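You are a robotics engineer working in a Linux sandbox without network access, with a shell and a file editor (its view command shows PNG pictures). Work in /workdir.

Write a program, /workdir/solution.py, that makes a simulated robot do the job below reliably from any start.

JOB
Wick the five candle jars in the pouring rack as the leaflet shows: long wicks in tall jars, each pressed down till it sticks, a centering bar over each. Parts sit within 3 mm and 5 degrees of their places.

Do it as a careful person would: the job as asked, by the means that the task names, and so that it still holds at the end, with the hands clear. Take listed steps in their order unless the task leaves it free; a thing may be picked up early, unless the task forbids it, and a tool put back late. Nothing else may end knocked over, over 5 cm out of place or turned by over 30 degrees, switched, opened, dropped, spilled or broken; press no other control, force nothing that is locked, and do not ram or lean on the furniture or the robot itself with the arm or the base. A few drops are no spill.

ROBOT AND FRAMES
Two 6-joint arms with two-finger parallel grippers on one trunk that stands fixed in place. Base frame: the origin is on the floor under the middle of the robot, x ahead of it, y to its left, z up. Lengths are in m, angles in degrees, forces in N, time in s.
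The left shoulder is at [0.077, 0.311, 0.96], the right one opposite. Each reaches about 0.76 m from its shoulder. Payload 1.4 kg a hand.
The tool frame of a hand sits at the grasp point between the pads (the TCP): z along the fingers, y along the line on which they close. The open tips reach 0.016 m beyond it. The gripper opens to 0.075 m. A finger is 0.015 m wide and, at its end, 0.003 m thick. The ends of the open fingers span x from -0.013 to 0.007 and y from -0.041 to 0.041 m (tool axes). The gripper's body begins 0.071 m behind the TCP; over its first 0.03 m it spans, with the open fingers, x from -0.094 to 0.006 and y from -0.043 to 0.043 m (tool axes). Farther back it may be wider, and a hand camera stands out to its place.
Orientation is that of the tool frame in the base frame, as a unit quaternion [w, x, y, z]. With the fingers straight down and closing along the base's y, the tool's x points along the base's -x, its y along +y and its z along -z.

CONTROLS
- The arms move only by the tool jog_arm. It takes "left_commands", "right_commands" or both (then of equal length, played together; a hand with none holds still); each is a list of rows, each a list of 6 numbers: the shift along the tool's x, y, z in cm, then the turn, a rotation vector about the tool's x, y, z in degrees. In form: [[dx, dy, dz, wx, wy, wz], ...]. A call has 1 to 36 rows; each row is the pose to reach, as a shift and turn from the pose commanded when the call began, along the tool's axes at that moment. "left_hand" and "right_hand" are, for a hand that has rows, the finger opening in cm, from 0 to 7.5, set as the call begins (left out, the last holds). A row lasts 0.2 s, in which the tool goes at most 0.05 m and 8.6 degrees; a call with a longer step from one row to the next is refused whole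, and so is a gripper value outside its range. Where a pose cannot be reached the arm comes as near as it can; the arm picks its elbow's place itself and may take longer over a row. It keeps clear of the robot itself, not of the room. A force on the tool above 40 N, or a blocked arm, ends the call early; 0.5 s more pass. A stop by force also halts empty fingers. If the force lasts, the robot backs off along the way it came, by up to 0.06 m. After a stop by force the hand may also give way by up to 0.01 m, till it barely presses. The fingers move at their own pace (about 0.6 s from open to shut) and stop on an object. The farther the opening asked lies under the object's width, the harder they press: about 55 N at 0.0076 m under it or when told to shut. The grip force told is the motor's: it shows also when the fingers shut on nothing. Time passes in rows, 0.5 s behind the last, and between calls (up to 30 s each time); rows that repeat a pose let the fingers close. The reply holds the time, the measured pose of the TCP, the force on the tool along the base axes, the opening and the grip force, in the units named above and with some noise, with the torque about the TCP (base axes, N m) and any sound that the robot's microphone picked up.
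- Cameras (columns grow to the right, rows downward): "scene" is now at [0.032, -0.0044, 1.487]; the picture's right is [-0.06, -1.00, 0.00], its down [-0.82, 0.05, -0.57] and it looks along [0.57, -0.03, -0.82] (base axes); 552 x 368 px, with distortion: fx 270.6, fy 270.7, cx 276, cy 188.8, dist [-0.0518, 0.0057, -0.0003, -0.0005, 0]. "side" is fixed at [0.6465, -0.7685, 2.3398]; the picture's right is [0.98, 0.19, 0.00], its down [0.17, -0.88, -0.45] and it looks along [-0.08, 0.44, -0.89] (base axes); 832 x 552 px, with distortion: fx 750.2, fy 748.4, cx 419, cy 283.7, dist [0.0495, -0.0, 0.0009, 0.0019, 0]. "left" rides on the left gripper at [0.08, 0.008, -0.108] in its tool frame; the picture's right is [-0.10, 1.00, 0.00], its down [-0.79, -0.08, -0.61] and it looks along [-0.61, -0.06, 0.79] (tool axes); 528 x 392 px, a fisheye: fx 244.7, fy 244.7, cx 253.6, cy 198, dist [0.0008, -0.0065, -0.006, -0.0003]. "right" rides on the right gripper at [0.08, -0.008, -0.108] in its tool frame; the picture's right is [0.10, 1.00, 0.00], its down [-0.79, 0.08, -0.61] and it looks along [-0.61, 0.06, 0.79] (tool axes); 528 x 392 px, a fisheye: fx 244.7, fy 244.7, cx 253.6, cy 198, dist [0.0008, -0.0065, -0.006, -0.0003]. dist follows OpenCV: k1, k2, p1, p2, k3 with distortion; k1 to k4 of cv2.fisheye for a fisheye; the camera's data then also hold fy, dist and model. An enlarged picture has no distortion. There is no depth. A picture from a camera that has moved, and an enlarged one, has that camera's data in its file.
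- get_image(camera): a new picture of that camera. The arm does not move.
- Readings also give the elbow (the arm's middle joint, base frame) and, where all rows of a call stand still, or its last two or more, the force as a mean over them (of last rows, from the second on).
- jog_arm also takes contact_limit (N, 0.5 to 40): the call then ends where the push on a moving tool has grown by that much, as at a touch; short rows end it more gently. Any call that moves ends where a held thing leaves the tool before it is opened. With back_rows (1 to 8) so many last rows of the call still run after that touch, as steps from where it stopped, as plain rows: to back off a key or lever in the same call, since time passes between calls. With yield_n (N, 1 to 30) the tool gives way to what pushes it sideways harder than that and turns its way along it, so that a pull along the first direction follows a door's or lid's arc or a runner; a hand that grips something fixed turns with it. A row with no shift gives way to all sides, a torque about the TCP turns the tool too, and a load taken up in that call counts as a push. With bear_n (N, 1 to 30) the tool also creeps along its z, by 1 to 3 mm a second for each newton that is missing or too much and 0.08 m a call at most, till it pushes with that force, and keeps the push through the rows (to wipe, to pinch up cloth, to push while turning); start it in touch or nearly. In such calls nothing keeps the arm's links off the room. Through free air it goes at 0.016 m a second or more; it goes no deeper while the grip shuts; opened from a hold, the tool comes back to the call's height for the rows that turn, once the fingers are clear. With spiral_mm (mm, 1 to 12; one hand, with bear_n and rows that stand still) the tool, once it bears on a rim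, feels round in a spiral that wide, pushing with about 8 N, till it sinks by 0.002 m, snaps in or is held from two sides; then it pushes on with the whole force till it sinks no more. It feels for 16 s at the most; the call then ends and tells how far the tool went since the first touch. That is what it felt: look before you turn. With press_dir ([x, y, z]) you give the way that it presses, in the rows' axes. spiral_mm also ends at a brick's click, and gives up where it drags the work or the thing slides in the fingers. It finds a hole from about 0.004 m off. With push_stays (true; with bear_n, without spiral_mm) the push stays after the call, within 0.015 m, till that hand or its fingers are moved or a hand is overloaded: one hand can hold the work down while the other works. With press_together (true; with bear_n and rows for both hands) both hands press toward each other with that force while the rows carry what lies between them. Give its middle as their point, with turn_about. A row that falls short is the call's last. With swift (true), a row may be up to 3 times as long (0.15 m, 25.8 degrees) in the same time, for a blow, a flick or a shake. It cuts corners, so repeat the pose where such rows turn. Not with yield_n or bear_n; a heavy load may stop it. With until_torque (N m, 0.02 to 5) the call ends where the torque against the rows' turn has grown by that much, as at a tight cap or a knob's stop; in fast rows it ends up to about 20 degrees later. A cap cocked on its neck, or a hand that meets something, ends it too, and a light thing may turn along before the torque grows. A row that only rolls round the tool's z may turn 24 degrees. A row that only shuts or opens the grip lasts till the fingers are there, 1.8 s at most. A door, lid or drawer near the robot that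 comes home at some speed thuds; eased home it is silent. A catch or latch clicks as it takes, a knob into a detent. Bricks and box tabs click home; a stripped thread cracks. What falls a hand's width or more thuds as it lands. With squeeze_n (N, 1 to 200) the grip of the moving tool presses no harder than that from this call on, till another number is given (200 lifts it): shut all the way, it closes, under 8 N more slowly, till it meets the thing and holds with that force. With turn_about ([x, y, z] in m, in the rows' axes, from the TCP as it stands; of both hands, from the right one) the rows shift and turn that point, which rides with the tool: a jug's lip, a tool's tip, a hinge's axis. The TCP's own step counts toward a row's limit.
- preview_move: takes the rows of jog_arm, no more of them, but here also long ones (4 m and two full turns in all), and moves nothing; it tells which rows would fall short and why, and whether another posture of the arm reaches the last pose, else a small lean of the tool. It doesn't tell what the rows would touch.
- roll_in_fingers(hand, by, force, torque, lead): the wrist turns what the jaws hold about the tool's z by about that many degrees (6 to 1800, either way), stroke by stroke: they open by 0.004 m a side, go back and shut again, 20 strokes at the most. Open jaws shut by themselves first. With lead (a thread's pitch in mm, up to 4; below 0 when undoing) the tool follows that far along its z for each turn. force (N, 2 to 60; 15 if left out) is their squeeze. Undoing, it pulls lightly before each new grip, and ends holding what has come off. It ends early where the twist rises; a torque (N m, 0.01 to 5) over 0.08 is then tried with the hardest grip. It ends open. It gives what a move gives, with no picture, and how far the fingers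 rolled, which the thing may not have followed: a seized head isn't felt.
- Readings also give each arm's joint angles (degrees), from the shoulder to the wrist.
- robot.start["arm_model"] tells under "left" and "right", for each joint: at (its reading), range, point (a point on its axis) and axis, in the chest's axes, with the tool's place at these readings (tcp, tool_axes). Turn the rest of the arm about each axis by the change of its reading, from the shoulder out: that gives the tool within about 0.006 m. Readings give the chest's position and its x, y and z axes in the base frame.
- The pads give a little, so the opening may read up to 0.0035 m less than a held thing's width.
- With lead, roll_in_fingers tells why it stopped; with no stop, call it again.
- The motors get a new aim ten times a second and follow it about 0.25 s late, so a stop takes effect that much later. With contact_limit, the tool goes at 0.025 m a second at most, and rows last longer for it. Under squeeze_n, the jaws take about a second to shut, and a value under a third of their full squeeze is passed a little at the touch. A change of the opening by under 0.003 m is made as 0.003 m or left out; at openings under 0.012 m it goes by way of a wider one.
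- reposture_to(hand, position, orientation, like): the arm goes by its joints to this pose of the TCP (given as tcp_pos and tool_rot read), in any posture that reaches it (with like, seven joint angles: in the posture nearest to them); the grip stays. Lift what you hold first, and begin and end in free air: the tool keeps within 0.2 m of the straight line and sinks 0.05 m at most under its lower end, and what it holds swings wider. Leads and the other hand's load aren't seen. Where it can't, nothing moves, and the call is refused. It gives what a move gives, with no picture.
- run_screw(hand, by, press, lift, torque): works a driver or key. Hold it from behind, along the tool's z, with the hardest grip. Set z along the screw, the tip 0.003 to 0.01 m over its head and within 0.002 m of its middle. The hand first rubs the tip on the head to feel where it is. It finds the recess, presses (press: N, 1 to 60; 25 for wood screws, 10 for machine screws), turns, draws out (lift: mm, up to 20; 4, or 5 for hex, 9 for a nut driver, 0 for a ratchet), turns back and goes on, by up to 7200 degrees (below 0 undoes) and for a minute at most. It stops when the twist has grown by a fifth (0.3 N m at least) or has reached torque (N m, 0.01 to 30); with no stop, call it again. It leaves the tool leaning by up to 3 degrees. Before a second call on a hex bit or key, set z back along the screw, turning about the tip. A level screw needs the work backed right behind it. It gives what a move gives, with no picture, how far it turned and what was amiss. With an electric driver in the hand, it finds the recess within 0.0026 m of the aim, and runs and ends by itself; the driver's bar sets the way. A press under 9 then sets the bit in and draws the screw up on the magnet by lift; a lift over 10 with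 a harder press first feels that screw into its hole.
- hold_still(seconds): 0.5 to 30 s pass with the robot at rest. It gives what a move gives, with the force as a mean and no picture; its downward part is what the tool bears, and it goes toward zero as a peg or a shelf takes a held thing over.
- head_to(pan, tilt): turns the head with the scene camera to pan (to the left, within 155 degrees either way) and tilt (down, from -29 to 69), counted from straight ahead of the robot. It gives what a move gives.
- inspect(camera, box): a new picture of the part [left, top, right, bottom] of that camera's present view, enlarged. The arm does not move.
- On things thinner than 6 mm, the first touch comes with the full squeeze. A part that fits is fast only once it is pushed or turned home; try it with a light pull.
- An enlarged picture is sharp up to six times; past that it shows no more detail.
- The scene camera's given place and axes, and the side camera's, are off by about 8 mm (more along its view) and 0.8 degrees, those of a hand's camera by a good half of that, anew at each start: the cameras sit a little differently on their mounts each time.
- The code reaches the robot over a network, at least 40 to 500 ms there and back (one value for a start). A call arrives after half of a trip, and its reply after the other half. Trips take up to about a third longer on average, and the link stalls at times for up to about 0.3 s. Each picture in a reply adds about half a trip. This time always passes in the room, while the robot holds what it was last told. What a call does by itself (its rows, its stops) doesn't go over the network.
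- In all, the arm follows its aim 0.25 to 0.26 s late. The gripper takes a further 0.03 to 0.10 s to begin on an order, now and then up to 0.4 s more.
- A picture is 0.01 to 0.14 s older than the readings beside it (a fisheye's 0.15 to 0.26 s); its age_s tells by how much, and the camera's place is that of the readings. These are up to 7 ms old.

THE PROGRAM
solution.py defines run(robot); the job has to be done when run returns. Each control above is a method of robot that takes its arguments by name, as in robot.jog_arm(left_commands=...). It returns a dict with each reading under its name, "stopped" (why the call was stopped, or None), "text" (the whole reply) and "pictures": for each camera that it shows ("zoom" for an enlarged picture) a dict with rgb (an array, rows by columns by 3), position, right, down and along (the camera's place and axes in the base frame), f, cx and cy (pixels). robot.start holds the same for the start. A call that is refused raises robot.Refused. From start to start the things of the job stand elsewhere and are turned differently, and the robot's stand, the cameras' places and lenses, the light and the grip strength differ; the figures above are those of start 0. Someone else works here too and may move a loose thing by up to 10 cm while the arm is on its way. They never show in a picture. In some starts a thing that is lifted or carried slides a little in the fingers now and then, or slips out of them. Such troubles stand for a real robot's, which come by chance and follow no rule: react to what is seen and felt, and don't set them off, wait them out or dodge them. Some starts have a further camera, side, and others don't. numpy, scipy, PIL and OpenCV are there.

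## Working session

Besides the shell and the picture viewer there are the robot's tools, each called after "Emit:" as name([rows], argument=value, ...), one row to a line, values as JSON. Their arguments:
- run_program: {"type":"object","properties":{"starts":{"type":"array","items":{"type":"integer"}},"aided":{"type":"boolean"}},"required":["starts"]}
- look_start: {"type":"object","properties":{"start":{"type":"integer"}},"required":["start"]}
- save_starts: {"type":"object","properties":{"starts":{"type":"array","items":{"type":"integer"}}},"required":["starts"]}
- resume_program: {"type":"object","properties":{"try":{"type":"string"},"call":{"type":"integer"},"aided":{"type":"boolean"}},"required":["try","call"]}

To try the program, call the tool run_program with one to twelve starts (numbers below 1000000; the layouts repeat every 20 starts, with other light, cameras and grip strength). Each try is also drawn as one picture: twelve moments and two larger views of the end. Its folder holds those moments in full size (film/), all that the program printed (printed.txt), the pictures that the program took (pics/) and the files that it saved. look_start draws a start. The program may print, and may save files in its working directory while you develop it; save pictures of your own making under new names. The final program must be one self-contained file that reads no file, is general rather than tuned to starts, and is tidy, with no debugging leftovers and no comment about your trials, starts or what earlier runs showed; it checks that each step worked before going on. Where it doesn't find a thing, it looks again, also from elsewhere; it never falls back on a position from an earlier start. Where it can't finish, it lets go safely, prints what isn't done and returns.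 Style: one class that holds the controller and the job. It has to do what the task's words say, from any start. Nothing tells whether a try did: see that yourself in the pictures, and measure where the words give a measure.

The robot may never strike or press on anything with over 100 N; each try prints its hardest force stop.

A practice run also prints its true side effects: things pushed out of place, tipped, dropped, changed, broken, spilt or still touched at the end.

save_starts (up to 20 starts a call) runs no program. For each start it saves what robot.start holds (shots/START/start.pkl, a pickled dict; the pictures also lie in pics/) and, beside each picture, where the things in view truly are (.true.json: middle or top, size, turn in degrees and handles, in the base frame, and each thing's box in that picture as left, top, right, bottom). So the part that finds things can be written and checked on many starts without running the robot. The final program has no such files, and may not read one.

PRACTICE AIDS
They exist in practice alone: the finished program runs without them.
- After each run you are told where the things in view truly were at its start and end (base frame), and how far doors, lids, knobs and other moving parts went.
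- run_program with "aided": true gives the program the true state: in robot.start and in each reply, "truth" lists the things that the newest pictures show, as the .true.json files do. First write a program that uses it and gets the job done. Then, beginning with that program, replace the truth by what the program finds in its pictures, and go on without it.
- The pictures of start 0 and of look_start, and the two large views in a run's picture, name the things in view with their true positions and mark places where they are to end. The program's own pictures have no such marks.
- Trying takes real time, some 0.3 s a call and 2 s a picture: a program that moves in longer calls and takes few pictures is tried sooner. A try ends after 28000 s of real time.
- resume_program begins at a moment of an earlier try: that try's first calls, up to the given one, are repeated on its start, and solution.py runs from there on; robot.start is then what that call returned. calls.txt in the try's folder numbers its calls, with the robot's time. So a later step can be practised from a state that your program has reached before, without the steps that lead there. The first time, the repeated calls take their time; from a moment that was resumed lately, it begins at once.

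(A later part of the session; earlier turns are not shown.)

Emit:
run_program(starts=[25,17,18,19,20,27,33,41,50,64,76,92], aided=true)

```text
start 25: the program ran to its end; ended at 1566 s after 1055 calls; force stops 0; side effects: none; picture: runs/017_start25/film.png
truly, at the start (base frame, m): pouring rack middle [0.595, 0.07, 0.76], turned -90.0 degrees; short candle jar middle [0.373, 0.433, 0.773], turned -95.0 degrees; centering bar middle [0.643, -0.198, 0.757], turned -38.0 degrees; tall candle jar middle [0.489, 0.38, 0.783], turned -36.0 degrees; centering bar middle [0.597, -0.262, 0.757], turned -34.0 degrees; short candle jar middle [0.645, 0.329, 0.775], turned -54.0 degrees; centering bar middle [0.412, -0.203, 0.756], turned -92.0 degrees; tall candle jar middle [0.354, 0.196, 0.779], turned 109.0 degrees; centering bar middle [0.51, -0.25, 0.757], turned 84.0 degrees; short candle jar middle [0.518, 0.476, 0.763], turned 155.0 degrees; centering bar middle [0.511, -0.135, 0.757], turned -105.0 degrees; short wick middle [0.455, 0.22, 0.787], turned -90.0 degrees; long wick middle [0.455, 0.055, 0.796], turned -90.0 degrees; short wick middle [0.455, 0.165, 0.787], turned -90.0 degrees; long wick middle [0.455, 0.0, 0.796], turned -90.0 degrees; short wick middle [0.455, 0.11, 0.787], turned -90.0 degrees
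truly, at the end (base frame, m): pouring rack middle [0.596, 0.069, 0.76], turned -90.0 degrees; short candle jar middle [0.595, -0.087, 0.782], turned -150.0 degrees; centering bar middle [0.597, -0.009, 0.826], turned 0.0 degrees; tall candle jar middle [0.595, 0.148, 0.791], turned -24.0 degrees; centering bar middle [0.596, 0.148, 0.826], turned 0.0 degrees; short candle jar middle [0.596, 0.226, 0.782], turned -71.0 degrees; centering bar middle [0.596, 0.069, 0.808], turned 0.0 degrees; tall candle jar middle [0.596, -0.009, 0.791], turned 36.0 degrees; centering bar middle [0.596, 0.226, 0.808], turned 180.0 degrees; short candle jar middle [0.596, 0.069, 0.782], turned 179.0 degrees; centering bar middle [0.596, -0.087, 0.808], turned 180.0 degrees; short wick middle [0.596, 0.069, 0.8], turned -33.0 degrees; long wick middle [0.595, 0.148, 0.809], turned 19.0 degrees; short wick middle [0.595, 0.226, 0.8], turned 15.0 degrees; long wick middle [0.596, -0.009, 0.809], turned -49.0 degrees; short wick middle [0.595, -0.087, 0.8], turned -134.0 degrees
the short jar is in place at ring 1
the short jar is in place at ring 3
the short jar is in place at ring 5
the tall jar is in place at ring 2
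the tall jar doesn't go into its place
the tall jar is not as it should be
the tall jar is not as it should be
the tall jar is not as it should be
the tall jar is in place at ring 4
the short wick is in place at ring 1
the short wick is in place at ring 3
the short wick is in place at ring 5
the tall wick is in place at ring 2
the tall wick is in place at ring 4
the bar is in place at ring 1
the bar is in place at ring 3
the bar is in place at ring 5
the bar is in place at ring 2
the bar is in place at ring 4
All five jars are wicked and have their bars.

start 17: the program ran to its end; ended at 1358 s after 863 calls; force stops 0; side effects: none; picture: runs/017_start17/film.png
truly, at the start (base frame, m): pouring rack middle [0.445, -0.13, 0.76], turned -90.0 degrees; short candle jar middle [0.502, 0.235, 0.775], turned -45.0 degrees; centering bar middle [0.485, -0.378, 0.757], turned 30.0 degrees; tall candle jar middle [0.269, 0.301, 0.772], turned 87.0 degrees; centering bar middle [0.253, -0.365, 0.756], turned -90.0 degrees; short candle jar middle [0.423, 0.121, 0.774], turned 67.0 degrees; centering bar middle [0.504, -0.466, 0.757], turned 102.0 degrees; tall candle jar middle [0.238, -0.197, 0.783], turned -124.0 degrees; centering bar middle [0.389, -0.387, 0.757], turned 164.0 degrees; short candle jar middle [0.357, 0.29, 0.763], turned -46.0 degrees; centering bar middle [0.276, -0.498, 0.756], turned -28.0 degrees; short wick middle [0.305, 0.02, 0.787], turned -90.0 degrees; long wick middle [0.305, -0.145, 0.796], turned -90.0 degrees; short wick middle [0.305, -0.035, 0.787], turned -90.0 degrees; long wick middle [0.305, -0.2, 0.796], turned -90.0 degrees; short wick middle [0.305, -0.09, 0.787], turned -90.0 degrees
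truly, at the end (base frame, m): pouring rack middle [0.445, -0.13, 0.76], turned -90.0 degrees; short candle jar middle [0.445, 0.026, 0.782], turned 97.0 degrees; centering bar middle [0.445, 0.027, 0.808], turned 180.0 degrees; tall candle jar middle [0.446, -0.052, 0.791], turned 103.0 degrees; centering bar middle [0.444, -0.131, 0.808], turned 0.0 degrees; short candle jar middle [0.445, -0.287, 0.782], turned 20.0 degrees; centering bar middle [0.445, -0.208, 0.826], turned 180.0 degrees; tall candle jar middle [0.444, -0.209, 0.791], turned -66.0 degrees; centering bar middle [0.444, -0.287, 0.808], turned -180.0 degrees; short candle jar middle [0.445, -0.131, 0.782], turned -69.0 degrees; centering bar middle [0.445, -0.052, 0.826], turned -180.0 degrees; short wick middle [0.445, -0.131, 0.8], turned -145.0 degrees; long wick middle [0.444, -0.209, 0.809], turned -78.0 degrees; short wick middle [0.445, 0.026, 0.8], turned 105.0 degrees; long wick middle [0.445, -0.052, 0.809], turned 64.0 degrees; short wick middle [0.445, -0.287, 0.8], turned 94.0 degrees
the short jar is in place at ring 1
the short jar is in place at ring 3
the short jar is in place at ring 5
the tall jar is in place at ring 2
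the tall jar is in place at ring 4
the short wick is in place at ring 1
the short wick is in place at ring 3
the short wick is in place at ring 5
the tall wick is in place at ring 2
the tall wick is in place at ring 4
the bar is in place at ring 1
the bar is in place at ring 3
the bar is in place at ring 5
the bar is in place at ring 2
the bar is in place at ring 4
All five jars are wicked and have their bars.

start 18: the program ran to its end; ended at 1505 s after 892 calls; force stops 0; side effects: none; picture: runs/017_start18/film.png
truly, at the start (base frame, m): pouring rack middle [0.545, -0.08, 0.76], turned -90.0 degrees; short candle jar middle [0.679, 0.265, 0.77], turned -85.0 degrees; centering bar middle [0.351, -0.385, 0.756], turned 127.0 degrees; tall candle jar middle [0.362, 0.285, 0.783], turned -93.0 degrees; centering bar middle [0.557, -0.33, 0.757], turned 103.0 degrees; short candle jar middle [0.328, 0.154, 0.774], turned -126.0 degrees; centering bar middle [0.545, -0.405, 0.757], turned 38.0 degrees; tall candle jar middle [0.431, 0.174, 0.783], turned -90.0 degrees; centering bar middle [0.427, -0.417, 0.756], turned -62.0 degrees; short candle jar middle [0.444, 0.352, 0.763], turned -73.0 degrees; centering bar middle [0.317, -0.306, 0.752], turned -121.0 degrees; short wick middle [0.405, 0.07, 0.787], turned -90.0 degrees; long wick middle [0.405, -0.095, 0.796], turned -90.0 degrees; short wick middle [0.405, 0.015, 0.787], turned -90.0 degrees; long wick middle [0.405, -0.15, 0.796], turned -90.0 degrees; short wick middle [0.405, -0.04, 0.787], turned -90.0 degrees
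truly, at the end (base frame, m): pouring rack middle [0.546, -0.08, 0.76], turned -90.0 degrees; short candle jar middle [0.546, 0.076, 0.782], turned -97.0 degrees; centering bar middle [0.546, 0.077, 0.808], turned 0.0 degrees; tall candle jar middle [0.545, -0.002, 0.791], turned -47.0 degrees; centering bar middle [0.545, -0.158, 0.826], turned 180.0 degrees; short candle jar middle [0.545, -0.237, 0.782], turned 178.0 degrees; centering bar middle [0.545, -0.237, 0.808], turned 0.0 degrees; tall candle jar middle [0.545, -0.158, 0.791], turned 176.0 degrees; centering bar middle [0.545, -0.002, 0.826], turned -180.0 degrees; short candle jar middle [0.546, -0.081, 0.782], turned -74.0 degrees; centering bar middle [0.546, -0.081, 0.808], turned 180.0 degrees; short wick middle [0.546, 0.076, 0.8], turned 19.0 degrees; long wick middle [0.545, -0.002, 0.809], turned -15.0 degrees; short wick middle [0.546, -0.081, 0.8], turned 41.0 degrees; long wick middle [0.545, -0.158, 0.809], turned 55.0 degrees; short wick middle [0.544, -0.237, 0.8], turned 177.0 degrees
the short jar is in place at ring 1
the short jar is in place at ring 3
the short jar is in place at ring 5
the tall jar is in place at ring 2
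the tall jar is in place at ring 4
the short wick is in place at ring 1
the short wick is in place at ring 3
the short wick is in place at ring 5
the tall wick is in place at ring 2
the tall wick is in place at ring 4
the bar is in place at ring 1
the bar is in place at ring 3
the bar is in place at ring 5
the bar is in place at ring 2
the bar is in place at ring 4
All five jars are wicked and have their bars.

start 19: the program ran to its end; ended at 1562 s after 948 calls; force stops 0; side effects: none; picture: runs/017_start19/film.png
truly, at the start (base frame, m): pouring rack middle [0.525, -0.097, 0.761], turned 79.0 degrees; short candle jar middle [0.621, 0.236, 0.772], turned 174.0 degrees; centering bar middle [0.55, -0.391, 0.757], turned 134.0 degrees; tall candle jar middle [0.416, 0.323, 0.778], turned 20.0 degrees; centering bar middle [0.458, -0.398, 0.757], turned 87.0 degrees; short candle jar middle [0.275, 0.126, 0.773], turned -102.0 degrees; centering bar middle [0.428, -0.323, 0.757], turned 5.0 degrees; tall candle jar middle [0.429, 0.174, 0.783], turned -88.0 degrees; centering bar middle [0.346, -0.405, 0.756], turned -11.0 degrees; short candle jar middle [0.51, 0.34, 0.763], turned -63.0 degrees; centering bar middle [0.329, -0.235, 0.756], turned -50.0 degrees; short wick middle [0.355, 0.07, 0.787], turned -90.0 degrees; long wick middle [0.355, -0.095, 0.796], turned -90.0 degrees; short wick middle [0.355, 0.015, 0.787], turned -90.0 degrees; long wick middle [0.355, -0.15, 0.796], turned -90.0 degrees; short wick middle [0.355, -0.04, 0.787], turned -90.0 degrees
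truly, at the end (base frame, m): pouring rack middle [0.525, -0.097, 0.76], turned 80.0 degrees; short candle jar middle [0.553, 0.057, 0.783], turned -166.0 degrees; centering bar middle [0.54, -0.02, 0.826], turned -10.0 degrees; tall candle jar middle [0.539, -0.02, 0.792], turned -76.0 degrees; centering bar middle [0.511, -0.174, 0.826], turned 170.0 degrees; short candle jar middle [0.497, -0.251, 0.782], turned -172.0 degrees; centering bar middle [0.497, -0.25, 0.808], turned 170.0 degrees; tall candle jar middle [0.51, -0.173, 0.791], turned -103.0 degrees; centering bar middle [0.525, -0.097, 0.808], turned -10.0 degrees; short candle jar middle [0.524, -0.097, 0.782], turned -3.0 degrees; centering bar middle [0.553, 0.056, 0.808], turned -11.0 degrees; short wick middle [0.497, -0.251, 0.8], turned -134.0 degrees; long wick middle [0.539, -0.02, 0.81], turned 174.0 degrees; short wick middle [0.524, -0.097, 0.801], turned 96.0 degrees; long wick middle [0.51, -0.173, 0.81], turned 89.0 degrees; short wick middle [0.553, 0.057, 0.801], turned 18.0 degrees
the short jar is in place at ring 1
the short jar is in place at ring 3
the short jar is in place at ring 5
the tall jar is in place at ring 2
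the tall jar is in place at ring 4
the short wick is in place at ring 1
the short wick is in place at ring 3
the short wick is in place at ring 5
the tall wick is in place at ring 2
the tall wick is in place at ring 4
the bar is in place at ring 1
the bar is in place at ring 3
the bar is in place at ring 5
the bar is in place at ring 2
the bar can't be put down as it is held
the bar can't be put down as it is held
the bar is in place at ring 4
All five jars are wicked and have their bars.

start 20: the program ran to its end; ended at 1490 s after 962 calls; force stops 0; side effects: none; picture: runs/017_start20/film.png
truly, at the start (base frame, m): pouring rack middle [0.555, -0.067, 0.76], turned -112.0 degrees; short candle jar middle [0.535, 0.378, 0.763], turned -145.0 degrees; centering bar middle [0.591, -0.361, 0.757], turned 127.0 degrees; tall candle jar middle [0.681, 0.294, 0.779], turned -68.0 degrees; centering bar middle [0.361, -0.279, 0.756], turned 24.0 degrees; short candle jar middle [0.456, 0.196, 0.774], turned -131.0 degrees; centering bar middle [0.472, -0.382, 0.757], turned 162.0 degrees; tall candle jar middle [0.305, 0.158, 0.779], turned 50.0 degrees; centering bar middle [0.352, -0.355, 0.756], turned 142.0 degrees; short candle jar middle [0.568, 0.291, 0.774], turned -165.0 degrees; centering bar middle [0.339, 0.077, 0.756], turned -110.0 degrees; short wick middle [0.405, 0.12, 0.787], turned -90.0 degrees; long wick middle [0.405, -0.045, 0.796], turned -90.0 degrees; short wick middle [0.405, 0.065, 0.787], turned -90.0 degrees; long wick middle [0.405, -0.1, 0.796], turned -90.0 degrees; short wick middle [0.405, 0.01, 0.787], turned -90.0 degrees
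truly, at the end (base frame, m): pouring rack middle [0.556, -0.068, 0.76], turned -112.0 degrees; short candle jar middle [0.613, 0.078, 0.783], turned 115.0 degrees; centering bar middle [0.526, -0.139, 0.826], turned 158.0 degrees; tall candle jar middle [0.584, 0.005, 0.792], turned -149.0 degrees; centering bar middle [0.613, 0.079, 0.808], turned -22.0 degrees; short candle jar middle [0.498, -0.213, 0.782], turned 166.0 degrees; centering bar middle [0.497, -0.213, 0.808], turned -22.0 degrees; tall candle jar middle [0.527, -0.14, 0.791], turned -78.0 degrees; centering bar middle [0.584, 0.005, 0.826], turned 158.0 degrees; short candle jar middle [0.557, -0.068, 0.782], turned 165.0 degrees; centering bar middle [0.557, -0.068, 0.808], turned 158.0 degrees; short wick middle [0.613, 0.078, 0.801], turned -174.0 degrees; long wick middle [0.527, -0.14, 0.809], turned 79.0 degrees; short wick middle [0.557, -0.068, 0.801], turned -156.0 degrees; long wick middle [0.584, 0.005, 0.81], turned -85.0 degrees; short wick middle [0.498, -0.213, 0.8], turned 79.0 degrees
the short jar is in place at ring 1
the short jar is in place at ring 3
the short jar is in place at ring 5
the tall jar is in place at ring 2
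the tall jar is in place at ring 4
the short wick is in place at ring 1
the short wick is in place at ring 3
the short wick is in place at ring 5
the tall wick is in place at ring 2
the tall wick is in place at ring 4
the bar is in place at ring 1
the bar is in place at ring 3
the bar is in place at ring 5
the bar is in place at ring 2
the bar is in place at ring 4
All five jars are wicked and have their bars.

start 27: the program ran to its end; ended at 1551 s after 974 calls; force stops 0; side effects: none; picture: runs/017_start27/film.png
truly, at the start (base frame, m): pouring rack middle [0.574, -0.112, 0.761], turned 101.0 degrees; short candle jar middle [0.642, 0.281, 0.775], turned 95.0 degrees; centering bar middle [0.538, -0.378, 0.757], turned 12.0 degrees; tall candle jar middle [0.551, 0.32, 0.778], turned -30.0 degrees; centering bar middle [0.347, -0.342, 0.756], turned -176.0 degrees; short candle jar middle [0.517, 0.184, 0.774], turned -157.0 degrees; centering bar middle [0.529, -0.434, 0.757], turned -139.0 degrees; tall candle jar middle [0.421, 0.151, 0.783], turned 176.0 degrees; centering bar middle [0.458, -0.372, 0.757], turned -26.0 degrees; short candle jar middle [0.339, 0.258, 0.774], turned 26.0 degrees; centering bar middle [0.289, 0.054, 0.746], turned 96.0 degrees; short wick middle [0.405, 0.07, 0.787], turned -90.0 degrees; long wick middle [0.405, -0.095, 0.796], turned -90.0 degrees; short wick middle [0.405, 0.015, 0.787], turned -90.0 degrees; long wick middle [0.405, -0.15, 0.796], turned -90.0 degrees; short wick middle [0.405, -0.04, 0.787], turned -90.0 degrees
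truly, at the end (base frame, m): pouring rack middle [0.575, -0.112, 0.76], turned 101.0 degrees; short candle jar middle [0.544, 0.041, 0.782], turned 79.0 degrees; centering bar middle [0.544, 0.042, 0.808], turned 12.0 degrees; tall candle jar middle [0.559, -0.035, 0.791], turned -155.0 degrees; centering bar middle [0.605, -0.265, 0.808], turned -169.0 degrees; short candle jar middle [0.575, -0.113, 0.782], turned -132.0 degrees; centering bar middle [0.589, -0.189, 0.826], turned -169.0 degrees; tall candle jar middle [0.589, -0.189, 0.792], turned 142.0 degrees; centering bar middle [0.574, -0.112, 0.808], turned 11.0 degrees; short candle jar middle [0.605, -0.266, 0.783], turned -14.0 degrees; centering bar middle [0.559, -0.036, 0.826], turned 12.0 degrees; short wick middle [0.544, 0.041, 0.8], turned -18.0 degrees; long wick middle [0.589, -0.189, 0.81], turned 156.0 degrees; short wick middle [0.574, -0.113, 0.801], turned -4.0 degrees; long wick middle [0.559, -0.035, 0.81], turned -10.0 degrees; short wick middle [0.605, -0.266, 0.801], turned 150.0 degrees
the short jar is in place at ring 1
the short jar is in place at ring 3
the short jar is in place at ring 5
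the tall jar is in place at ring 2
the tall jar is in place at ring 4
the short wick is in place at ring 1
the short wick is in place at ring 3
the short wick is in place at ring 5
the tall wick is in place at ring 2
the tall wick is in place at ring 4
the bar is in place at ring 1
the bar is in place at ring 3
the bar is in place at ring 5
the bar is in place at ring 2
no bar got to ring 4
the bar is in place at ring 4
All five jars are wicked and have their bars.

start 33: the program ran to its end; ended at 1611 s after 935 calls; force stops 0; side effects: none; picture: runs/017_start33/film.png
truly, at the start (base frame, m): pouring rack middle [0.445, 0.02, 0.76], turned -90.0 degrees; short candle jar middle [0.395, 0.391, 0.774], turned 93.0 degrees; centering bar middle [0.483, -0.255, 0.757], turned -99.0 degrees; tall candle jar middle [0.283, 0.449, 0.772], turned -91.0 degrees; centering bar middle [0.381, -0.322, 0.757], turned 20.0 degrees; short candle jar middle [0.415, 0.284, 0.774], turned -25.0 degrees; centering bar middle [0.373, -0.223, 0.757], turned 146.0 degrees; tall candle jar middle [0.239, 0.136, 0.783], turned 87.0 degrees; centering bar middle [0.292, -0.331, 0.756], turned 23.0 degrees; short candle jar middle [0.503, 0.426, 0.769], turned 88.0 degrees; centering bar middle [0.22, -0.27, 0.753], turned -66.0 degrees; short wick middle [0.305, 0.17, 0.787], turned -90.0 degrees; long wick middle [0.305, 0.005, 0.796], turned -90.0 degrees; short wick middle [0.305, 0.115, 0.787], turned -90.0 degrees; long wick middle [0.305, -0.05, 0.796], turned -90.0 degrees; short wick middle [0.305, 0.06, 0.787], turned -90.0 degrees
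truly, at the end (base frame, m): pouring rack middle [0.445, 0.02, 0.76], turned -90.0 degrees; short candle jar middle [0.445, 0.176, 0.782], turned -150.0 degrees; centering bar middle [0.443, -0.136, 0.808], turned 0.0 degrees; tall candle jar middle [0.444, -0.058, 0.791], turned -78.0 degrees; centering bar middle [0.446, 0.177, 0.808], turned 0.0 degrees; short candle jar middle [0.445, 0.021, 0.782], turned -55.0 degrees; centering bar middle [0.444, 0.021, 0.808], turned 180.0 degrees; tall candle jar middle [0.445, 0.098, 0.791], turned 127.0 degrees; centering bar middle [0.444, -0.057, 0.826], turned 180.0 degrees; short candle jar middle [0.444, -0.136, 0.782], turned -32.0 degrees; centering bar middle [0.445, 0.099, 0.826], turned -1.0 degrees; short wick middle [0.445, 0.176, 0.8], turned -95.0 degrees; long wick middle [0.444, -0.058, 0.809], turned -166.0 degrees; short wick middle [0.445, 0.021, 0.8], turned -50.0 degrees; long wick middle [0.445, 0.098, 0.809], turned 147.0 degrees; short wick middle [0.444, -0.136, 0.8], turned -91.0 degrees
the short jar is in place at ring 1
the short jar is not where it was
the short jar is in place at ring 3
the short jar is in place at ring 5
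the tall jar is in place at ring 2
the tall jar is in place at ring 4
the short wick is in place at ring 1
the short wick is in place at ring 3
the short wick is in place at ring 5
the tall wick is in place at ring 2
the tall wick is in place at ring 4
the bar is in place at ring 1
the bar is in place at ring 3
the bar is in place at ring 5
the bar is in place at ring 2
the bar is in place at ring 4
All five jars are wicked and have their bars.

start 41: the program ran to its end; ended at 1580 s after 923 calls; force stops 0; side effects: none; picture: runs/017_start41/film.png
truly, at the start (base frame, m): pouring rack middle [0.545, -0.08, 0.76], turned -90.0 degrees; short candle jar middle [0.617, 0.286, 0.775], turned -36.0 degrees; centering bar middle [0.622, -0.356, 0.757], turned -56.0 degrees; tall candle jar middle [0.524, 0.351, 0.772], turned 29.0 degrees; centering bar middle [0.513, -0.324, 0.757], turned 37.0 degrees; short candle jar middle [0.484, 0.172, 0.774], turned 36.0 degrees; centering bar middle [0.462, -0.399, 0.757], turned 13.0 degrees; tall candle jar middle [0.364, 0.179, 0.783], turned -84.0 degrees; centering bar middle [0.366, -0.357, 0.756], turned -14.0 degrees; short candle jar middle [0.426, 0.331, 0.763], turned 20.0 degrees; centering bar middle [0.369, -0.207, 0.756], turned 146.0 degrees; short wick middle [0.405, 0.07, 0.787], turned -90.0 degrees; long wick middle [0.405, -0.095, 0.796], turned -90.0 degrees; short wick middle [0.405, 0.015, 0.787], turned -90.0 degrees; long wick middle [0.405, -0.15, 0.796], turned -90.0 degrees; short wick middle [0.405, -0.04, 0.787], turned -90.0 degrees
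truly, at the end (base frame, m): pouring rack middle [0.546, -0.081, 0.76], turned -90.0 degrees; short candle jar middle [0.547, 0.075, 0.782], turned -23.0 degrees; centering bar middle [0.546, -0.159, 0.826], turned 0.0 degrees; tall candle jar middle [0.546, -0.003, 0.791], turned -26.0 degrees; centering bar middle [0.546, -0.08, 0.808], turned 0.0 degrees; short candle jar middle [0.546, -0.237, 0.782], turned 2.0 degrees; centering bar middle [0.546, -0.236, 0.808], turned 0.0 degrees; tall candle jar middle [0.546, -0.16, 0.791], turned -95.0 degrees; centering bar middle [0.545, -0.002, 0.826], turned 0.0 degrees; short candle jar middle [0.545, -0.08, 0.782], turned 42.0 degrees; centering bar middle [0.547, 0.076, 0.808], turned -180.0 degrees; short wick middle [0.547, 0.075, 0.8], turned 11.0 degrees; long wick middle [0.546, -0.16, 0.809], turned -164.0 degrees; short wick middle [0.545, -0.08, 0.8], turned 43.0 degrees; long wick middle [0.546, -0.003, 0.809], turned -4.0 degrees; short wick middle [0.546, -0.237, 0.8], turned 179.0 degrees
the short jar is in place at ring 1
the short jar is in place at ring 3
the short jar is in place at ring 5
the tall jar is in place at ring 2
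the tall jar is in place at ring 4
the short wick is in place at ring 1
the short wick is in place at ring 3
the short wick is in place at ring 5
the tall wick is in place at ring 2
the tall wick is in place at ring 4
the bar is in place at ring 1
the bar is in place at ring 3
the bar is in place at ring 5
the bar is in place at ring 2
the bar is in place at ring 4
All five jars are wicked and have their bars.

start 50: the program ran to its end; ended at 1538 s after 919 calls; force stops 0; side effects: none; picture: runs/017_start50/film.png
truly, at the start (base frame, m): pouring rack middle [0.445, -0.03, 0.76], turned -90.0 degrees; short candle jar middle [0.52, 0.273, 0.775], turned -4.0 degrees; centering bar middle [0.509, -0.351, 0.757], turned 116.0 degrees; tall candle jar middle [0.454, 0.374, 0.778], turned 43.0 degrees; centering bar middle [0.46, -0.268, 0.757], turned -135.0 degrees; short candle jar middle [0.208, 0.188, 0.77], turned -103.0 degrees; centering bar middle [0.37, -0.32, 0.757], turned -90.0 degrees; tall candle jar middle [0.247, 0.068, 0.783], turned 81.0 degrees; centering bar middle [0.263, -0.326, 0.756], turned -163.0 degrees; short candle jar middle [0.236, 0.347, 0.774], turned -15.0 degrees; centering bar middle [0.378, 0.12, 0.757], turned 79.0 degrees; short wick middle [0.305, 0.12, 0.787], turned -90.0 degrees; long wick middle [0.305, -0.045, 0.796], turned -90.0 degrees; short wick middle [0.305, 0.065, 0.787], turned -90.0 degrees; long wick middle [0.305, -0.1, 0.796], turned -90.0 degrees; short wick middle [0.305, 0.01, 0.787], turned -90.0 degrees
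truly, at the end (base frame, m): pouring rack middle [0.445, -0.031, 0.76], turned -90.0 degrees; short candle jar middle [0.445, -0.187, 0.782], turned -29.0 degrees; centering bar middle [0.444, 0.126, 0.808], turned -180.0 degrees; tall candle jar middle [0.445, -0.109, 0.791], turned -88.0 degrees; centering bar middle [0.445, -0.109, 0.826], turned 0.0 degrees; short candle jar middle [0.445, 0.126, 0.782], turned -29.0 degrees; centering bar middle [0.444, -0.187, 0.808], turned 0.0 degrees; tall candle jar middle [0.445, 0.048, 0.791], turned 164.0 degrees; centering bar middle [0.445, 0.049, 0.826], turned 0.0 degrees; short candle jar middle [0.445, -0.031, 0.782], turned 121.0 degrees; centering bar middle [0.444, -0.031, 0.808], turned 0.0 degrees; short wick middle [0.445, 0.126, 0.8], turned -86.0 degrees; long wick middle [0.445, 0.048, 0.809], turned 149.0 degrees; short wick middle [0.445, -0.031, 0.8], turned -135.0 degrees; long wick middle [0.444, -0.109, 0.809], turned 0.0 degrees; short wick middle [0.444, -0.187, 0.8], turned -169.0 degrees
the short jar is in place at ring 1
the short jar is in place at ring 3
the short jar is in place at ring 5
the tall jar is in place at ring 2
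the tall jar is in place at ring 4
the short wick is in place at ring 1
the short wick is in place at ring 3
the short wick is in place at ring 5
the tall wick is in place at ring 2
the tall wick is in place at ring 4
the bar is in place at ring 1
the bar is in place at ring 3
the short jar is not as it should be
the bar is in place at ring 5
the bar is in place at ring 2
the bar is in place at ring 4
All five jars are wicked and have their bars.

start 64: the program ran to its end; ended at 1404 s after 926 calls; force stops 0; side effects: none; picture: runs/017_start64/film.png
truly, at the start (base frame, m): pouring rack middle [0.495, 0.07, 0.76], turned -90.0 degrees; short candle jar middle [0.586, 0.467, 0.77], turned 34.0 degrees; centering bar middle [0.497, -0.259, 0.757], turned -18.0 degrees; tall candle jar middle [0.256, 0.424, 0.779], turned -128.0 degrees; centering bar middle [0.493, -0.184, 0.757], turned -115.0 degrees; short candle jar middle [0.511, 0.348, 0.774], turned -91.0 degrees; centering bar middle [0.414, -0.256, 0.757], turned -172.0 degrees; tall candle jar middle [0.286, 0.202, 0.783], turned -10.0 degrees; centering bar middle [0.361, -0.176, 0.756], turned -84.0 degrees; short candle jar middle [0.371, 0.435, 0.774], turned 6.0 degrees; centering bar middle [0.27, 0.071, 0.752], turned 115.0 degrees; short wick middle [0.355, 0.22, 0.787], turned -90.0 degrees; long wick middle [0.355, 0.055, 0.796], turned -90.0 degrees; short wick middle [0.355, 0.165, 0.787], turned -90.0 degrees; long wick middle [0.355, 0.0, 0.796], turned -90.0 degrees; short wick middle [0.355, 0.11, 0.787], turned -90.0 degrees
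truly, at the end (base frame, m): pouring rack middle [0.496, 0.07, 0.76], turned -90.0 degrees; short candle jar middle [0.496, 0.225, 0.782], turned 33.0 degrees; centering bar middle [0.495, -0.007, 0.826], turned 0.0 degrees; tall candle jar middle [0.495, -0.008, 0.791], turned -56.0 degrees; centering bar middle [0.495, 0.224, 0.808], turned -180.0 degrees; short candle jar middle [0.496, 0.069, 0.782], turned 17.0 degrees; centering bar middle [0.496, 0.148, 0.826], turned 180.0 degrees; tall candle jar middle [0.496, 0.147, 0.791], turned -155.0 degrees; centering bar middle [0.496, -0.087, 0.808], turned -180.0 degrees; short candle jar middle [0.495, -0.086, 0.782], turned -126.0 degrees; centering bar middle [0.496, 0.069, 0.808], turned 180.0 degrees; short wick middle [0.496, 0.225, 0.8], turned 103.0 degrees; long wick middle [0.495, -0.008, 0.809], turned -70.0 degrees; short wick middle [0.496, 0.069, 0.8], turned 65.0 degrees; long wick middle [0.496, 0.147, 0.809], turned 98.0 degrees; short wick middle [0.495, -0.086, 0.8], turned 11.0 degrees
the short jar is in place at ring 1
the short jar is in place at ring 3
the short jar is in place at ring 5
the tall jar is in place at ring 2
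the tall jar is in place at ring 4
the short wick is in place at ring 1
the short wick is in place at ring 3
the short wick is in place at ring 5
the tall wick is in place at ring 2
the tall wick is in place at ring 4
the bar is in place at ring 1
the bar is in place at ring 3
the bar is in place at ring 5
the bar is in place at ring 2
the bar is in place at ring 4
All five jars are wicked and have their bars.

start 76: the program ran to its end; ended at 2000 s after 1385 calls; force stops 0; side effects: none; picture: runs/017_start76/film.png
truly, at the start (base frame, m): pouring rack middle [0.595, 0.02, 0.76], turned -90.0 degrees; short candle jar middle [0.658, 0.415, 0.77], turned -57.0 degrees; centering bar middle [0.663, -0.223, 0.757], turned 37.0 degrees; tall candle jar middle [0.468, 0.35, 0.783], turned 170.0 degrees; centering bar middle [0.42, -0.299, 0.756], turned -89.0 degrees; short candle jar middle [0.681, 0.029, 0.775], turned 125.0 degrees; centering bar middle [0.625, -0.303, 0.757], turned 21.0 degrees; tall candle jar middle [0.482, 0.269, 0.783], turned -139.0 degrees; centering bar middle [0.554, -0.237, 0.757], turned -122.0 degrees; short candle jar middle [0.46, 0.438, 0.763], turned 47.0 degrees; centering bar middle [0.414, -0.021, 0.756], turned 71.0 degrees; short wick middle [0.455, 0.17, 0.787], turned -90.0 degrees; long wick middle [0.455, 0.005, 0.796], turned -90.0 degrees; short wick middle [0.455, 0.115, 0.787], turned -90.0 degrees; long wick middle [0.455, -0.05, 0.796], turned -90.0 degrees; short wick middle [0.455, 0.06, 0.787], turned -90.0 degrees
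truly, at the end (base frame, m): pouring rack middle [0.596, 0.019, 0.76], turned -90.0 degrees; short candle jar middle [0.595, -0.138, 0.782], turned -164.0 degrees; centering bar middle [0.595, 0.02, 0.808], turned 1.0 degrees; tall candle jar middle [0.597, 0.097, 0.791], turned 157.0 degrees; centering bar middle [0.595, -0.137, 0.808], turned 0.0 degrees; short candle jar middle [0.596, 0.175, 0.782], turned 123.0 degrees; centering bar middle [0.625, -0.304, 0.757], turned 21.0 degrees; tall candle jar middle [0.596, -0.059, 0.791], turned -113.0 degrees; centering bar middle [0.596, -0.058, 0.826], turned -179.0 degrees; short candle jar middle [0.596, 0.019, 0.782], turned 76.0 degrees; centering bar middle [0.596, 0.176, 0.808], turned 180.0 degrees; short wick middle [0.596, 0.019, 0.8], turned 178.0 degrees; long wick middle [0.408, 0.072, 0.796], turned 90.0 degrees; short wick middle [0.596, 0.175, 0.8], turned 25.0 degrees; long wick middle [0.596, -0.059, 0.809], turned -26.0 degrees; short wick middle [0.595, -0.138, 0.8], turned -155.0 degrees
the short jar is in place at ring 1
the short jar is in place at ring 3
the short jar is in place at ring 5
the tall jar is in place at ring 2
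the tall jar is in place at ring 4
the short wick is in place at ring 1
the short wick is in place at ring 3
the short wick is in place at ring 5
the tall wick is in place at ring 2
the tall wick doesn't go into its place
the tall wick doesn't go into its place
the tall wick doesn't go into its place
the tall wick doesn't go into its place
the tall wick doesn't go into its place
the tall wick doesn't go into its place
the tall wick doesn't go into its place
the bar is in place at ring 1
the bar is in place at ring 3
the bar is in place at ring 5
the bar is in place at ring 2
Not done: wick at ring 4, bar at ring 4

start 92: the program ran to its end; ended at 1548 s after 863 calls; force stops 0; side effects: none; picture: runs/017_start92/film.png
truly, at the start (base frame, m): pouring rack middle [0.507, -0.017, 0.761], turned 92.0 degrees; short candle jar middle [0.418, 0.426, 0.768], turned 107.0 degrees; centering bar middle [0.47, -0.284, 0.757], turned -100.0 degrees; tall candle jar middle [0.52, 0.441, 0.773], turned -48.0 degrees; centering bar middle [0.382, -0.323, 0.757], turned -109.0 degrees; short candle jar middle [0.21, 0.298, 0.771], turned 18.0 degrees; centering bar middle [0.353, -0.24, 0.757], turned -63.0 degrees; tall candle jar middle [0.323, 0.277, 0.783], turned 101.0 degrees; centering bar middle [0.282, -0.292, 0.756], turned -122.0 degrees; short candle jar middle [0.479, 0.32, 0.775], turned -88.0 degrees; centering bar middle [0.409, 0.111, 0.757], turned -149.0 degrees; short wick middle [0.305, 0.17, 0.787], turned -90.0 degrees; long wick middle [0.305, 0.005, 0.796], turned -90.0 degrees; short wick middle [0.305, 0.115, 0.787], turned -90.0 degrees; long wick middle [0.305, -0.05, 0.796], turned -90.0 degrees; short wick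 middle [0.305, 0.06, 0.787], turned -90.0 degrees
truly, at the end (base frame, m): pouring rack middle [0.507, -0.017, 0.761], turned 92.0 degrees; short candle jar middle [0.512, -0.174, 0.783], turned -29.0 degrees; centering bar middle [0.51, -0.096, 0.826], turned -178.0 degrees; tall candle jar middle [0.505, 0.061, 0.792], turned -81.0 degrees; centering bar middle [0.505, 0.061, 0.826], turned 1.0 degrees; short candle jar middle [0.503, 0.138, 0.783], turned 123.0 degrees; centering bar middle [0.506, -0.017, 0.808], turned -178.0 degrees; tall candle jar middle [0.51, -0.095, 0.792], turned 104.0 degrees; centering bar middle [0.511, -0.173, 0.808], turned -178.0 degrees; short candle jar middle [0.506, -0.017, 0.783], turned -128.0 degrees; centering bar middle [0.503, 0.139, 0.808], turned -178.0 degrees; short wick middle [0.503, 0.138, 0.801], turned 119.0 degrees; long wick middle [0.51, -0.095, 0.81], turned 13.0 degrees; short wick middle [0.512, -0.174, 0.801], turned 18.0 degrees; long wick middle [0.505, 0.061, 0.81], turned -56.0 degrees; short wick middle [0.506, -0.017, 0.801], turned -76.0 degrees
the short jar is in place at ring 1
the short jar is in place at ring 3
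the left hand doesn't get to its place
the short jar is in place at ring 5
the tall jar is in place at ring 2
the tall jar is in place at ring 4
the short wick is in place at ring 1
the short wick is in place at ring 3
the short wick is in place at ring 5
the tall wick is in place at ring 2
the tall wick is in place at ring 4
the bar is in place at ring 1
the bar is in place at ring 3
the bar is in place at ring 5
the bar is in place at ring 2
the bar is in place at ring 4
All five jars are wicked and have their bars.
```

```bash
cd /workdir && for s in 25 17 18 19 20 27 33 41 50 64 76 92; do echo == $s; grep -E '^(FAILURE|END|CRASH|  FORGET)' runs/017_start$s/out.txt | cut -c1-200 | uniq | head -12; done; awk '/^FILL wick 3/{c++} c>=1' runs/017_start76/out.txt | grep -E '^(FILL|FAILURE|  PLAN|  ->|  SITS|CHECKPOINT|    slid|  PRESS|  STICKS)' | cut -c1-190 | head -70
```

```text
== 25
FAILURE ('jar', 3) RuntimeError("the tall jar doesn't go into its place") insert:2121 < fill:2160 < work:2255
FAILURE None RuntimeError('the tall jar is not as it should be') watch:1952 < bring:1964 < put_down:2007 < empty_hand:2177 < put_right:2224 < work:2252
  FORGET tall jar [1618s t654]
FAILURE None RuntimeError('the tall jar is not as it should be') watch:1952 < put_down:2015 < empty_hand:2177 < put_right:2224 < work:2252
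END {('jar', 3): 1, 'put down': 3, None: 3} [3132s t1566 calls 1055] {'jog_arm': 1964, 'inspect': 367} cpu 272
== 17
  FORGET short wick [750s t261]
END {} [2604s t1358 calls 863] {'jog_arm': 1499, 'inspect': 326} cpu 268
== 18
END {} [2829s t1505 calls 892] {'jog_arm': 1675, 'inspect': 341} cpu 270
== 19
  FORGET tall jar [726s t237]
FAILURE ('bar', 3) RuntimeError("the bar can't be put down as it is held") bring:1967 < insert:2110 < fill:2160 < work:2255
END {('bar', 3): 2, 'put down': 0} [2960s t1562 calls 948] {'jog_arm': 1710, 'inspect': 387} cpu 306
== 20
END {} [2973s t1490 calls 962] {'jog_arm': 1792, 'inspect': 334} cpu 295
== 27
FAILURE ('bar', 3) RuntimeError('no bar got to ring 4') fill:2165 < work:2255
END {('bar', 3): 1} [2964s t1551 calls 974] {'jog_arm': 1755, 'inspect': 326} cpu 362
== 33
  FORGET short jar [1073s t457]
FAILURE ('jar', 2) RuntimeError('the short jar is not where it was') pick:1882 < fill:2158 < work:2255
END {('jar', 2): 1} [3071s t1611 calls 935] {'jog_arm': 1769, 'inspect': 399} cpu 341
== 41
END {} [3083s t1580 calls 923] {'jog_arm': 1890, 'inspect': 363} cpu 272
== 50
  FORGET short wick [482s t192]
FAILURE ('bar', 4) RuntimeError('the short jar is not as it should be') watch:1952 < bring:1964 < insert:2110 < fill:2160 < work:2255
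END {('bar', 4): 1, 'put down': 0} [2937s t1538 calls 919] {'jog_arm': 1698, 'inspect': 365} cpu 305
== 64
END {} [2859s t1404 calls 926] {'jog_arm': 1774, 'inspect': 310} cpu 266
== 76
  FORGET short wick [571s t186]
FAILURE ('wick', 3) RuntimeError("the tall wick doesn't go into its place") insert:2121 < fill:2160 < work:2255
END {('wick', 3): 7, 'put down': 0} [3866s t2000 calls 1385] {'jog_arm': 2613, 'inspect': 408} cpu 301
== 92
  FORGET short wick [435s t188]
  FORGET short wick [732s t262]
FAILURE ('jar', 4) RuntimeError("the left hand doesn't get to its place") align:1185 < pick:1888 < fill:2158 < work:2255
END {('jar', 4): 1} [2835s t1548 calls 863] {'jog_arm': 1729, 'inspect': 356} cpu 228
FILL wick 3 [2202s t1007]
  PLAN left tall wick at (446.7 5.4 750.3) t0.1 y178.4 cost 1.1 width 3 tool (448.4 10.9 833.3) head-107 lean-35 side0  0s
  -> pick True
  -> sink False risen 58.9
  -> seat_part False risen 58.9
  -> sink False risen 58.8
  -> seat_part False risen 58.8
  -> sink False risen 58.6
  -> seat_part False risen 58.6
  -> sink False risen 58.3
  -> seat_part False risen 58.3
FAILURE ('wick', 3) RuntimeError("the tall wick doesn't go into its place") insert:2121 < fill:2160 < work:2255
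CHECKPOINT 710 call 710
  -> sink True risen 8.6
  -> sink False risen -1.6
    slid 0.6
  -> confirm [ True  True]
  SITS tall jar 3 True [0.64 0.13]
  SITS tall jar 3 True [0.64 0.13]
  -> check_station True
FILL wick 3 [2385s t1114]
  PLAN left tall wick at (400.0 71.5 749.9) t0.0 y165.2 cost 1.2 width 3 tool (399.9 77.3 832.9) head-90 lean-35 side-0  0s
  -> pick True
  -> sink False risen 60.2
  -> seat_part False risen 60.2
  -> sink False risen 59.4
  -> seat_part False risen 59.4
  -> sink False risen 59.0
  -> seat_part False risen 59.0
  -> sink False risen 59.4
  -> seat_part False risen 59.4
FAILURE ('wick', 3) RuntimeError("the tall wick doesn't go into its place") insert:2121 < fill:2160 < work:2255
CHECKPOINT 784 call 784
  -> sink True risen 7.7
  -> sink False risen -1.3
    slid 0.3
  -> confirm [ True  True]
  SITS tall jar 3 True [0.56 0.16]
  SITS tall jar 3 True [0.56 0.16]
  -> check_station True
FILL wick 3 [2563s t1214]
  PLAN left tall wick at (400.0 71.3 750.0) t0.1 y135.2 cost 1.4 width 3 tool (400.0 77.3 832.5) head-90 lean-40 side0  0s
  -> pick True
  -> sink False risen 60.0
  -> seat_part False risen 60.0
  -> sink False risen 59.3
  -> seat_part False risen 59.3
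  -> sink False risen 59.3
  -> seat_part False risen 59.3
  -> sink False risen 59.0
  -> seat_part False risen 59.0
FAILURE ('wick', 3) RuntimeError("the tall wick doesn't go into its place") insert:2121 < fill:2160 < work:2255
CHECKPOINT 850 call 850
  -> sink True risen 8.3
  -> sink False risen -1.4
    slid 0.4
  -> confirm [ True  True]
  SITS tall jar 3 True [0.66 0.2 ]
  SITS tall jar 3 True [0.66 0.2 ]
  -> check_station True
FILL wick 3 [2712s t1302]
  PLAN left tall wick at (400.0 71.1 750.0) t0.1 y105.2 cost 2.1 width 3 tool (398.4 76.9 831.4) head-75 lean-50 side-0  0s
  -> pick True
  -> sink False risen 58.8
  -> seat_part False risen 58.8
  -> sink False risen 58.7
  -> seat_part False risen 58.7
  -> sink False risen 58.6
  -> seat_part False risen 58.6
  -> sink False risen 58.8
```

```bash
cd /workdir && awk '/^FILL wick 3/{c++} c==1' runs/017_start76/out.txt | cut -c1-200 | sed -n '18,75p'
```

```text
      err (1.5 -1.3 3.8) (-0.1 -0.1 0.2) push trim (0.0 0.0 0.0)
    jog left n1  t1023 at (448.1 11.8 832.4) lag (0.9 -0.2 1.9) (0.1 0.1 0.2) F (-3.1 1.5 1.2) w 0.0166 
      err (-0.3 0.9 -0.8) (0.1 0.1 0.2) push trim (-1.2 1.1 -2.7)
    view 180 left f842 grain 0.024 call 665
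      tall wick: True q0.86/s4/v1.00 d (0.0 0.0 -0.0) (-0.0 0.0 -0.0) now (446.8 5.4 750.2) t0.0 y178.4
    jog left n1  t1024 at (447.4 11.4 831.5) lag (0.2 -0.6 1.0) (0.1 0.2 0.0) F (-2.4 0.7 0.6) w 0.0166 
      err (-1.0 0.4 -1.7) (0.1 0.2 0.0) push trim (-1.2 1.1 -2.7)
    jog left n1  t1025 at (447.1 11.0 831.6) lag (-0.6 -0.8 -0.1) (0.1 0.2 0.0) F (-1.5 1.5 -0.5) w 0.0166 
      err (-1.3 0.0 -1.6) (0.1 0.2 0.0) push trim (-0.7 0.8 -1.5)
    jog left n1  t1026 at (447.1 11.0 831.7) lag (-1.2 -0.8 -1.0) (0.1 0.2 0.0) F (-1.1 0.1 0.7) w 0.0166 
      err (-1.3 0.0 -1.5) (0.1 0.2 0.0) push trim (-0.1 0.8 -0.5)
    jog left n1  t1027 at (448.5 10.6 833.7) lag (-0.3 -1.2 0.1) (-0.0 0.0 0.1) F (-1.4 1.3 -0.2) w 0.0166 
      err (0.1 -0.4 0.5) (-0.0 0.0 0.1) push trim (0.4 0.8 0.4)
    jog left n1 {'left_hand': 0, 'squeeze_n': 200} t1028 at (449.1 11.3 833.7) lag (0.3 -0.5 0.1) (-0.0 0.0 0.1) F (-0.2 0.1 0.2) w 0.002 
  -> pick True
  INSERT left 3 [2220s t1028]
  LIFT left [2220s t1028]
    jog left n4  t1029 at (447.5 13.3 857.5) lag (-2.1 1.2 -3.8) (0.3 0.4 0.1) F (3.6 -1.7 -0.5) w 0.002 
      err (-1.6 2.0 -3.8) (0.3 0.4 0.1) push trim (0.4 0.8 0.0)
    view 181 left f837 grain 0.024 call 672
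      tall wick: True q0.88/s2/v0.78 d (0.7 0.4 -0.5) (-1.2 0.4 0.0) now (447.3 6.5 773.1) t1.3 y178.5
  BRING tall wick rise -13.7 0.0780 [2223s t1029]
  TRAVEL left (583.6 98.7 926.0) head-15 lean-34 side0 [2223s t1029]
    jog left n5  t1031 at (449.4 10.9 935.0) lag (-0.2 -0.8 3.0) (-0.0 -0.2 -0.2) F (-2.9 0.9 -0.5) w 0.002 
    jog left n16  t1035 at (581.0 98.6 927.4) lag (-2.6 -0.2 -4.6) (0.3 0.7 -0.6) F (-0.5 0.1 -0.2) w 0.002 
    view 182 left f522 grain 0.028 call 675
      tall jar: True q0.55/s5/v0.84 d (-0.0 0.4 -0.0) (-0.0 -0.0 -0.0) now (587.2 98.3 758.2) t0.0 y15.2
      tall wick: True q0.73/s1/v0.78 q0.76/s0/v0.78 d (-0.0 -0.0 -0.0) (-0.2 -0.5 0.0) now (584.3 96.9 843.1) t0.4 y-90.4
  POST_WATCH tall wick rise 78.0 0.0600 [2233s t1035]
    jog right n20  t1041 at (532.4 -78.1 941.5) lag (-0.0 -1.3 3.7) (-0.0 0.1 -0.3) F (-0.7 0.1 0.4) w 0.0169 
    jog right n1 {'right_hand': 7.5} t1042 at (532.5 -77.4 941.3) lag (0.1 -0.3 2.7) (0.1 -0.1 -0.2) F (-0.1 0.0 1.1) w 0.075 
    view 183 right f686 grain 0.027 call 678
      tall jar: True q0.68/s2/v0.79 d (-0.2 -0.0 -0.0) (0.0 0.0 0.0) now (587.0 98.3 758.2) t0.0 y15.2
      tall wick: True q0.64/s8/v0.78 q0.64/s1/v0.78 q0.66/s0/v0.78 d (0.0 0.0 0.0) (0.5 1.3 -0.0) now (583.5 97.0 843.9) t1.8 y-90.5
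    view 184 left f522 grain 0.029 call 679
      tall jar: True q0.55/s1/v0.82 q0.55/s0/v0.82 q0.53/s0/v0.82 d (-0.0 -0.0 -0.0) (0.0 -0.0 0.0) now (587.0 98.3 758.1) t0.1 y15.2
      tall wick: True q0.70/s1/v0.76 q0.77/s0/v0.76 d (0.0 -0.0 0.0) (-0.0 -0.0 -0.0) now (584.5 97.1 843.5) t1.7 y-90.3
  SEAT_PART tall wick rise 78.0 3 0.0030 0 [2249s t1042]
  SINK tall wick rise 78.0 0.0100 0.0100 0.0015 [2249s t1042]
    jog left n5  t1048 at (581.6 99.0 913.4) lag (-0.7 -0.7 -2.6) (0.1 0.6 -0.3) F (3.5 -1.3 -0.3) w 0.002 
      err (-0.7 -0.6 -2.5) (0.1 0.6 -0.3) push trim (0.0 0.0 0.0)
    jog left n2  t1050 at (582.4 100.0 913.1) lag (-0.7 0.1 -2.9) (0.3 0.5 -0.2) F (1.9 -1.7 0.3) w 0.002 
      err (0.1 0.4 -2.9) (0.3 0.3 -0.1) push trim (0.7 0.3 0.0)
    jog left n4  t1051 at (584.7 98.3 907.8) lag (1.5 -1.2 2.0) (0.1 -0.1 -0.4) F (2.7 -1.3 1.5) w 0.002 
      err (2.4 -1.3 1.9) (0.0 -0.4 -0.2) push trim (0.9 -0.1 0.0)
    jog left n2  t1052 at (584.4 98.9 907.9) lag (2.5 -1.2 2.1) (-0.1 -0.5 -0.2) F (1.6 -1.4 1.5) w 0.002 
      err (2.1 -0.8 2.0) (-0.2 -0.6 -0.0) push trim (-0.4 0.4 0.0)
    jog left n2  t1053 at (584.2 99.2 907.6) lag (3.6 -1.4 1.7) (-0.1 -0.6 -0.1) F (0.9 -0.4 0.4) w 0.002 
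      err (1.9 -0.5 1.7) (-0.2 -0.6 0.1) push trim (-1.8 0.9 0.0)
    jog left n4  t1054 at (583.7 99.1 907.2) lag (4.3 -1.7 11.4) (-0.4 -1.5 -0.1) F (0.4 -0.1 3.0) w 0.002 
      err (1.3 -0.5 11.3) (-0.4 -1.3 0.1) push trim (-3.0 1.2 0.0)
    jog left n3  t1056 at (583.7 99.1 906.7) lag (4.4 -1.6 20.9) (-0.7 -2.1 0.0) F (1.4 -0.1 5.4) w 0.002 
      err (1.4 -0.5 20.7) (-0.6 -1.9 0.2) push trim (-3.0 1.2 0.0)
  -> sink False risen 58.9
  -> seat_part False risen 58.9
    jog left n7  t1058 at (579.4 100.4 926.6) lag (0.2 -0.6 1.8) (-0.2 -0.5 -0.0) F (0.1 -0.3 -0.7) w 0.002 
      err (-2.9 0.7 1.7) (-0.2 -0.3 0.2) push trim (-3.0 1.2 0.0)
  SEAT_PART tall wick rise 76.9 3 0.0030 1 [2278s t1058]
```

```bash
cd /workdir && export OMP_NUM_THREADS=1 && grep -n -E 'tall jar' runs/017_start76/out.txt | grep -E 'ENTER|PLAN|SITS' | cut -c1-200 | head -8; python dev/vw.py 017_start76 182 183 raw
```

```text
155:    ENTER tall jar 0.70 (474.2 269.5 750.1) t0.2 y-158.7
266:    ENTER tall jar 0.72 (459.0 351.4 817.6) t179.3 y-49.0
838:  PLAN left tall jar at (473.6 269.4 750.2) t0.0 y-158.6 cost 2.0 width 50 tool (472.9 275.1 802.2) head-84 lean-45 side0  0s
942:  SITS tall jar 1 True [0.44 0.14]
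943:  SITS tall jar 1 True [0.44 0.14]
948:  PLAN left tall jar at (459.4 350.6 816.8) t179.9 y-49.0 cost 9.2 width 50 tool (459.4 350.2 770.4) head86 lean40 side-0 stop (376.4 -113.5 774.8) t90.0 y45.0 3s
1019:  PLAN right tall jar at (382.8 -120.3 774.9) t89.6 y-133.8 cost 1.7 width 50 tool (419.3 -155.8 780.8) head-44 lean35 side-0  0s
1126:  SITS tall jar 3 True [0.64 0.18]
```

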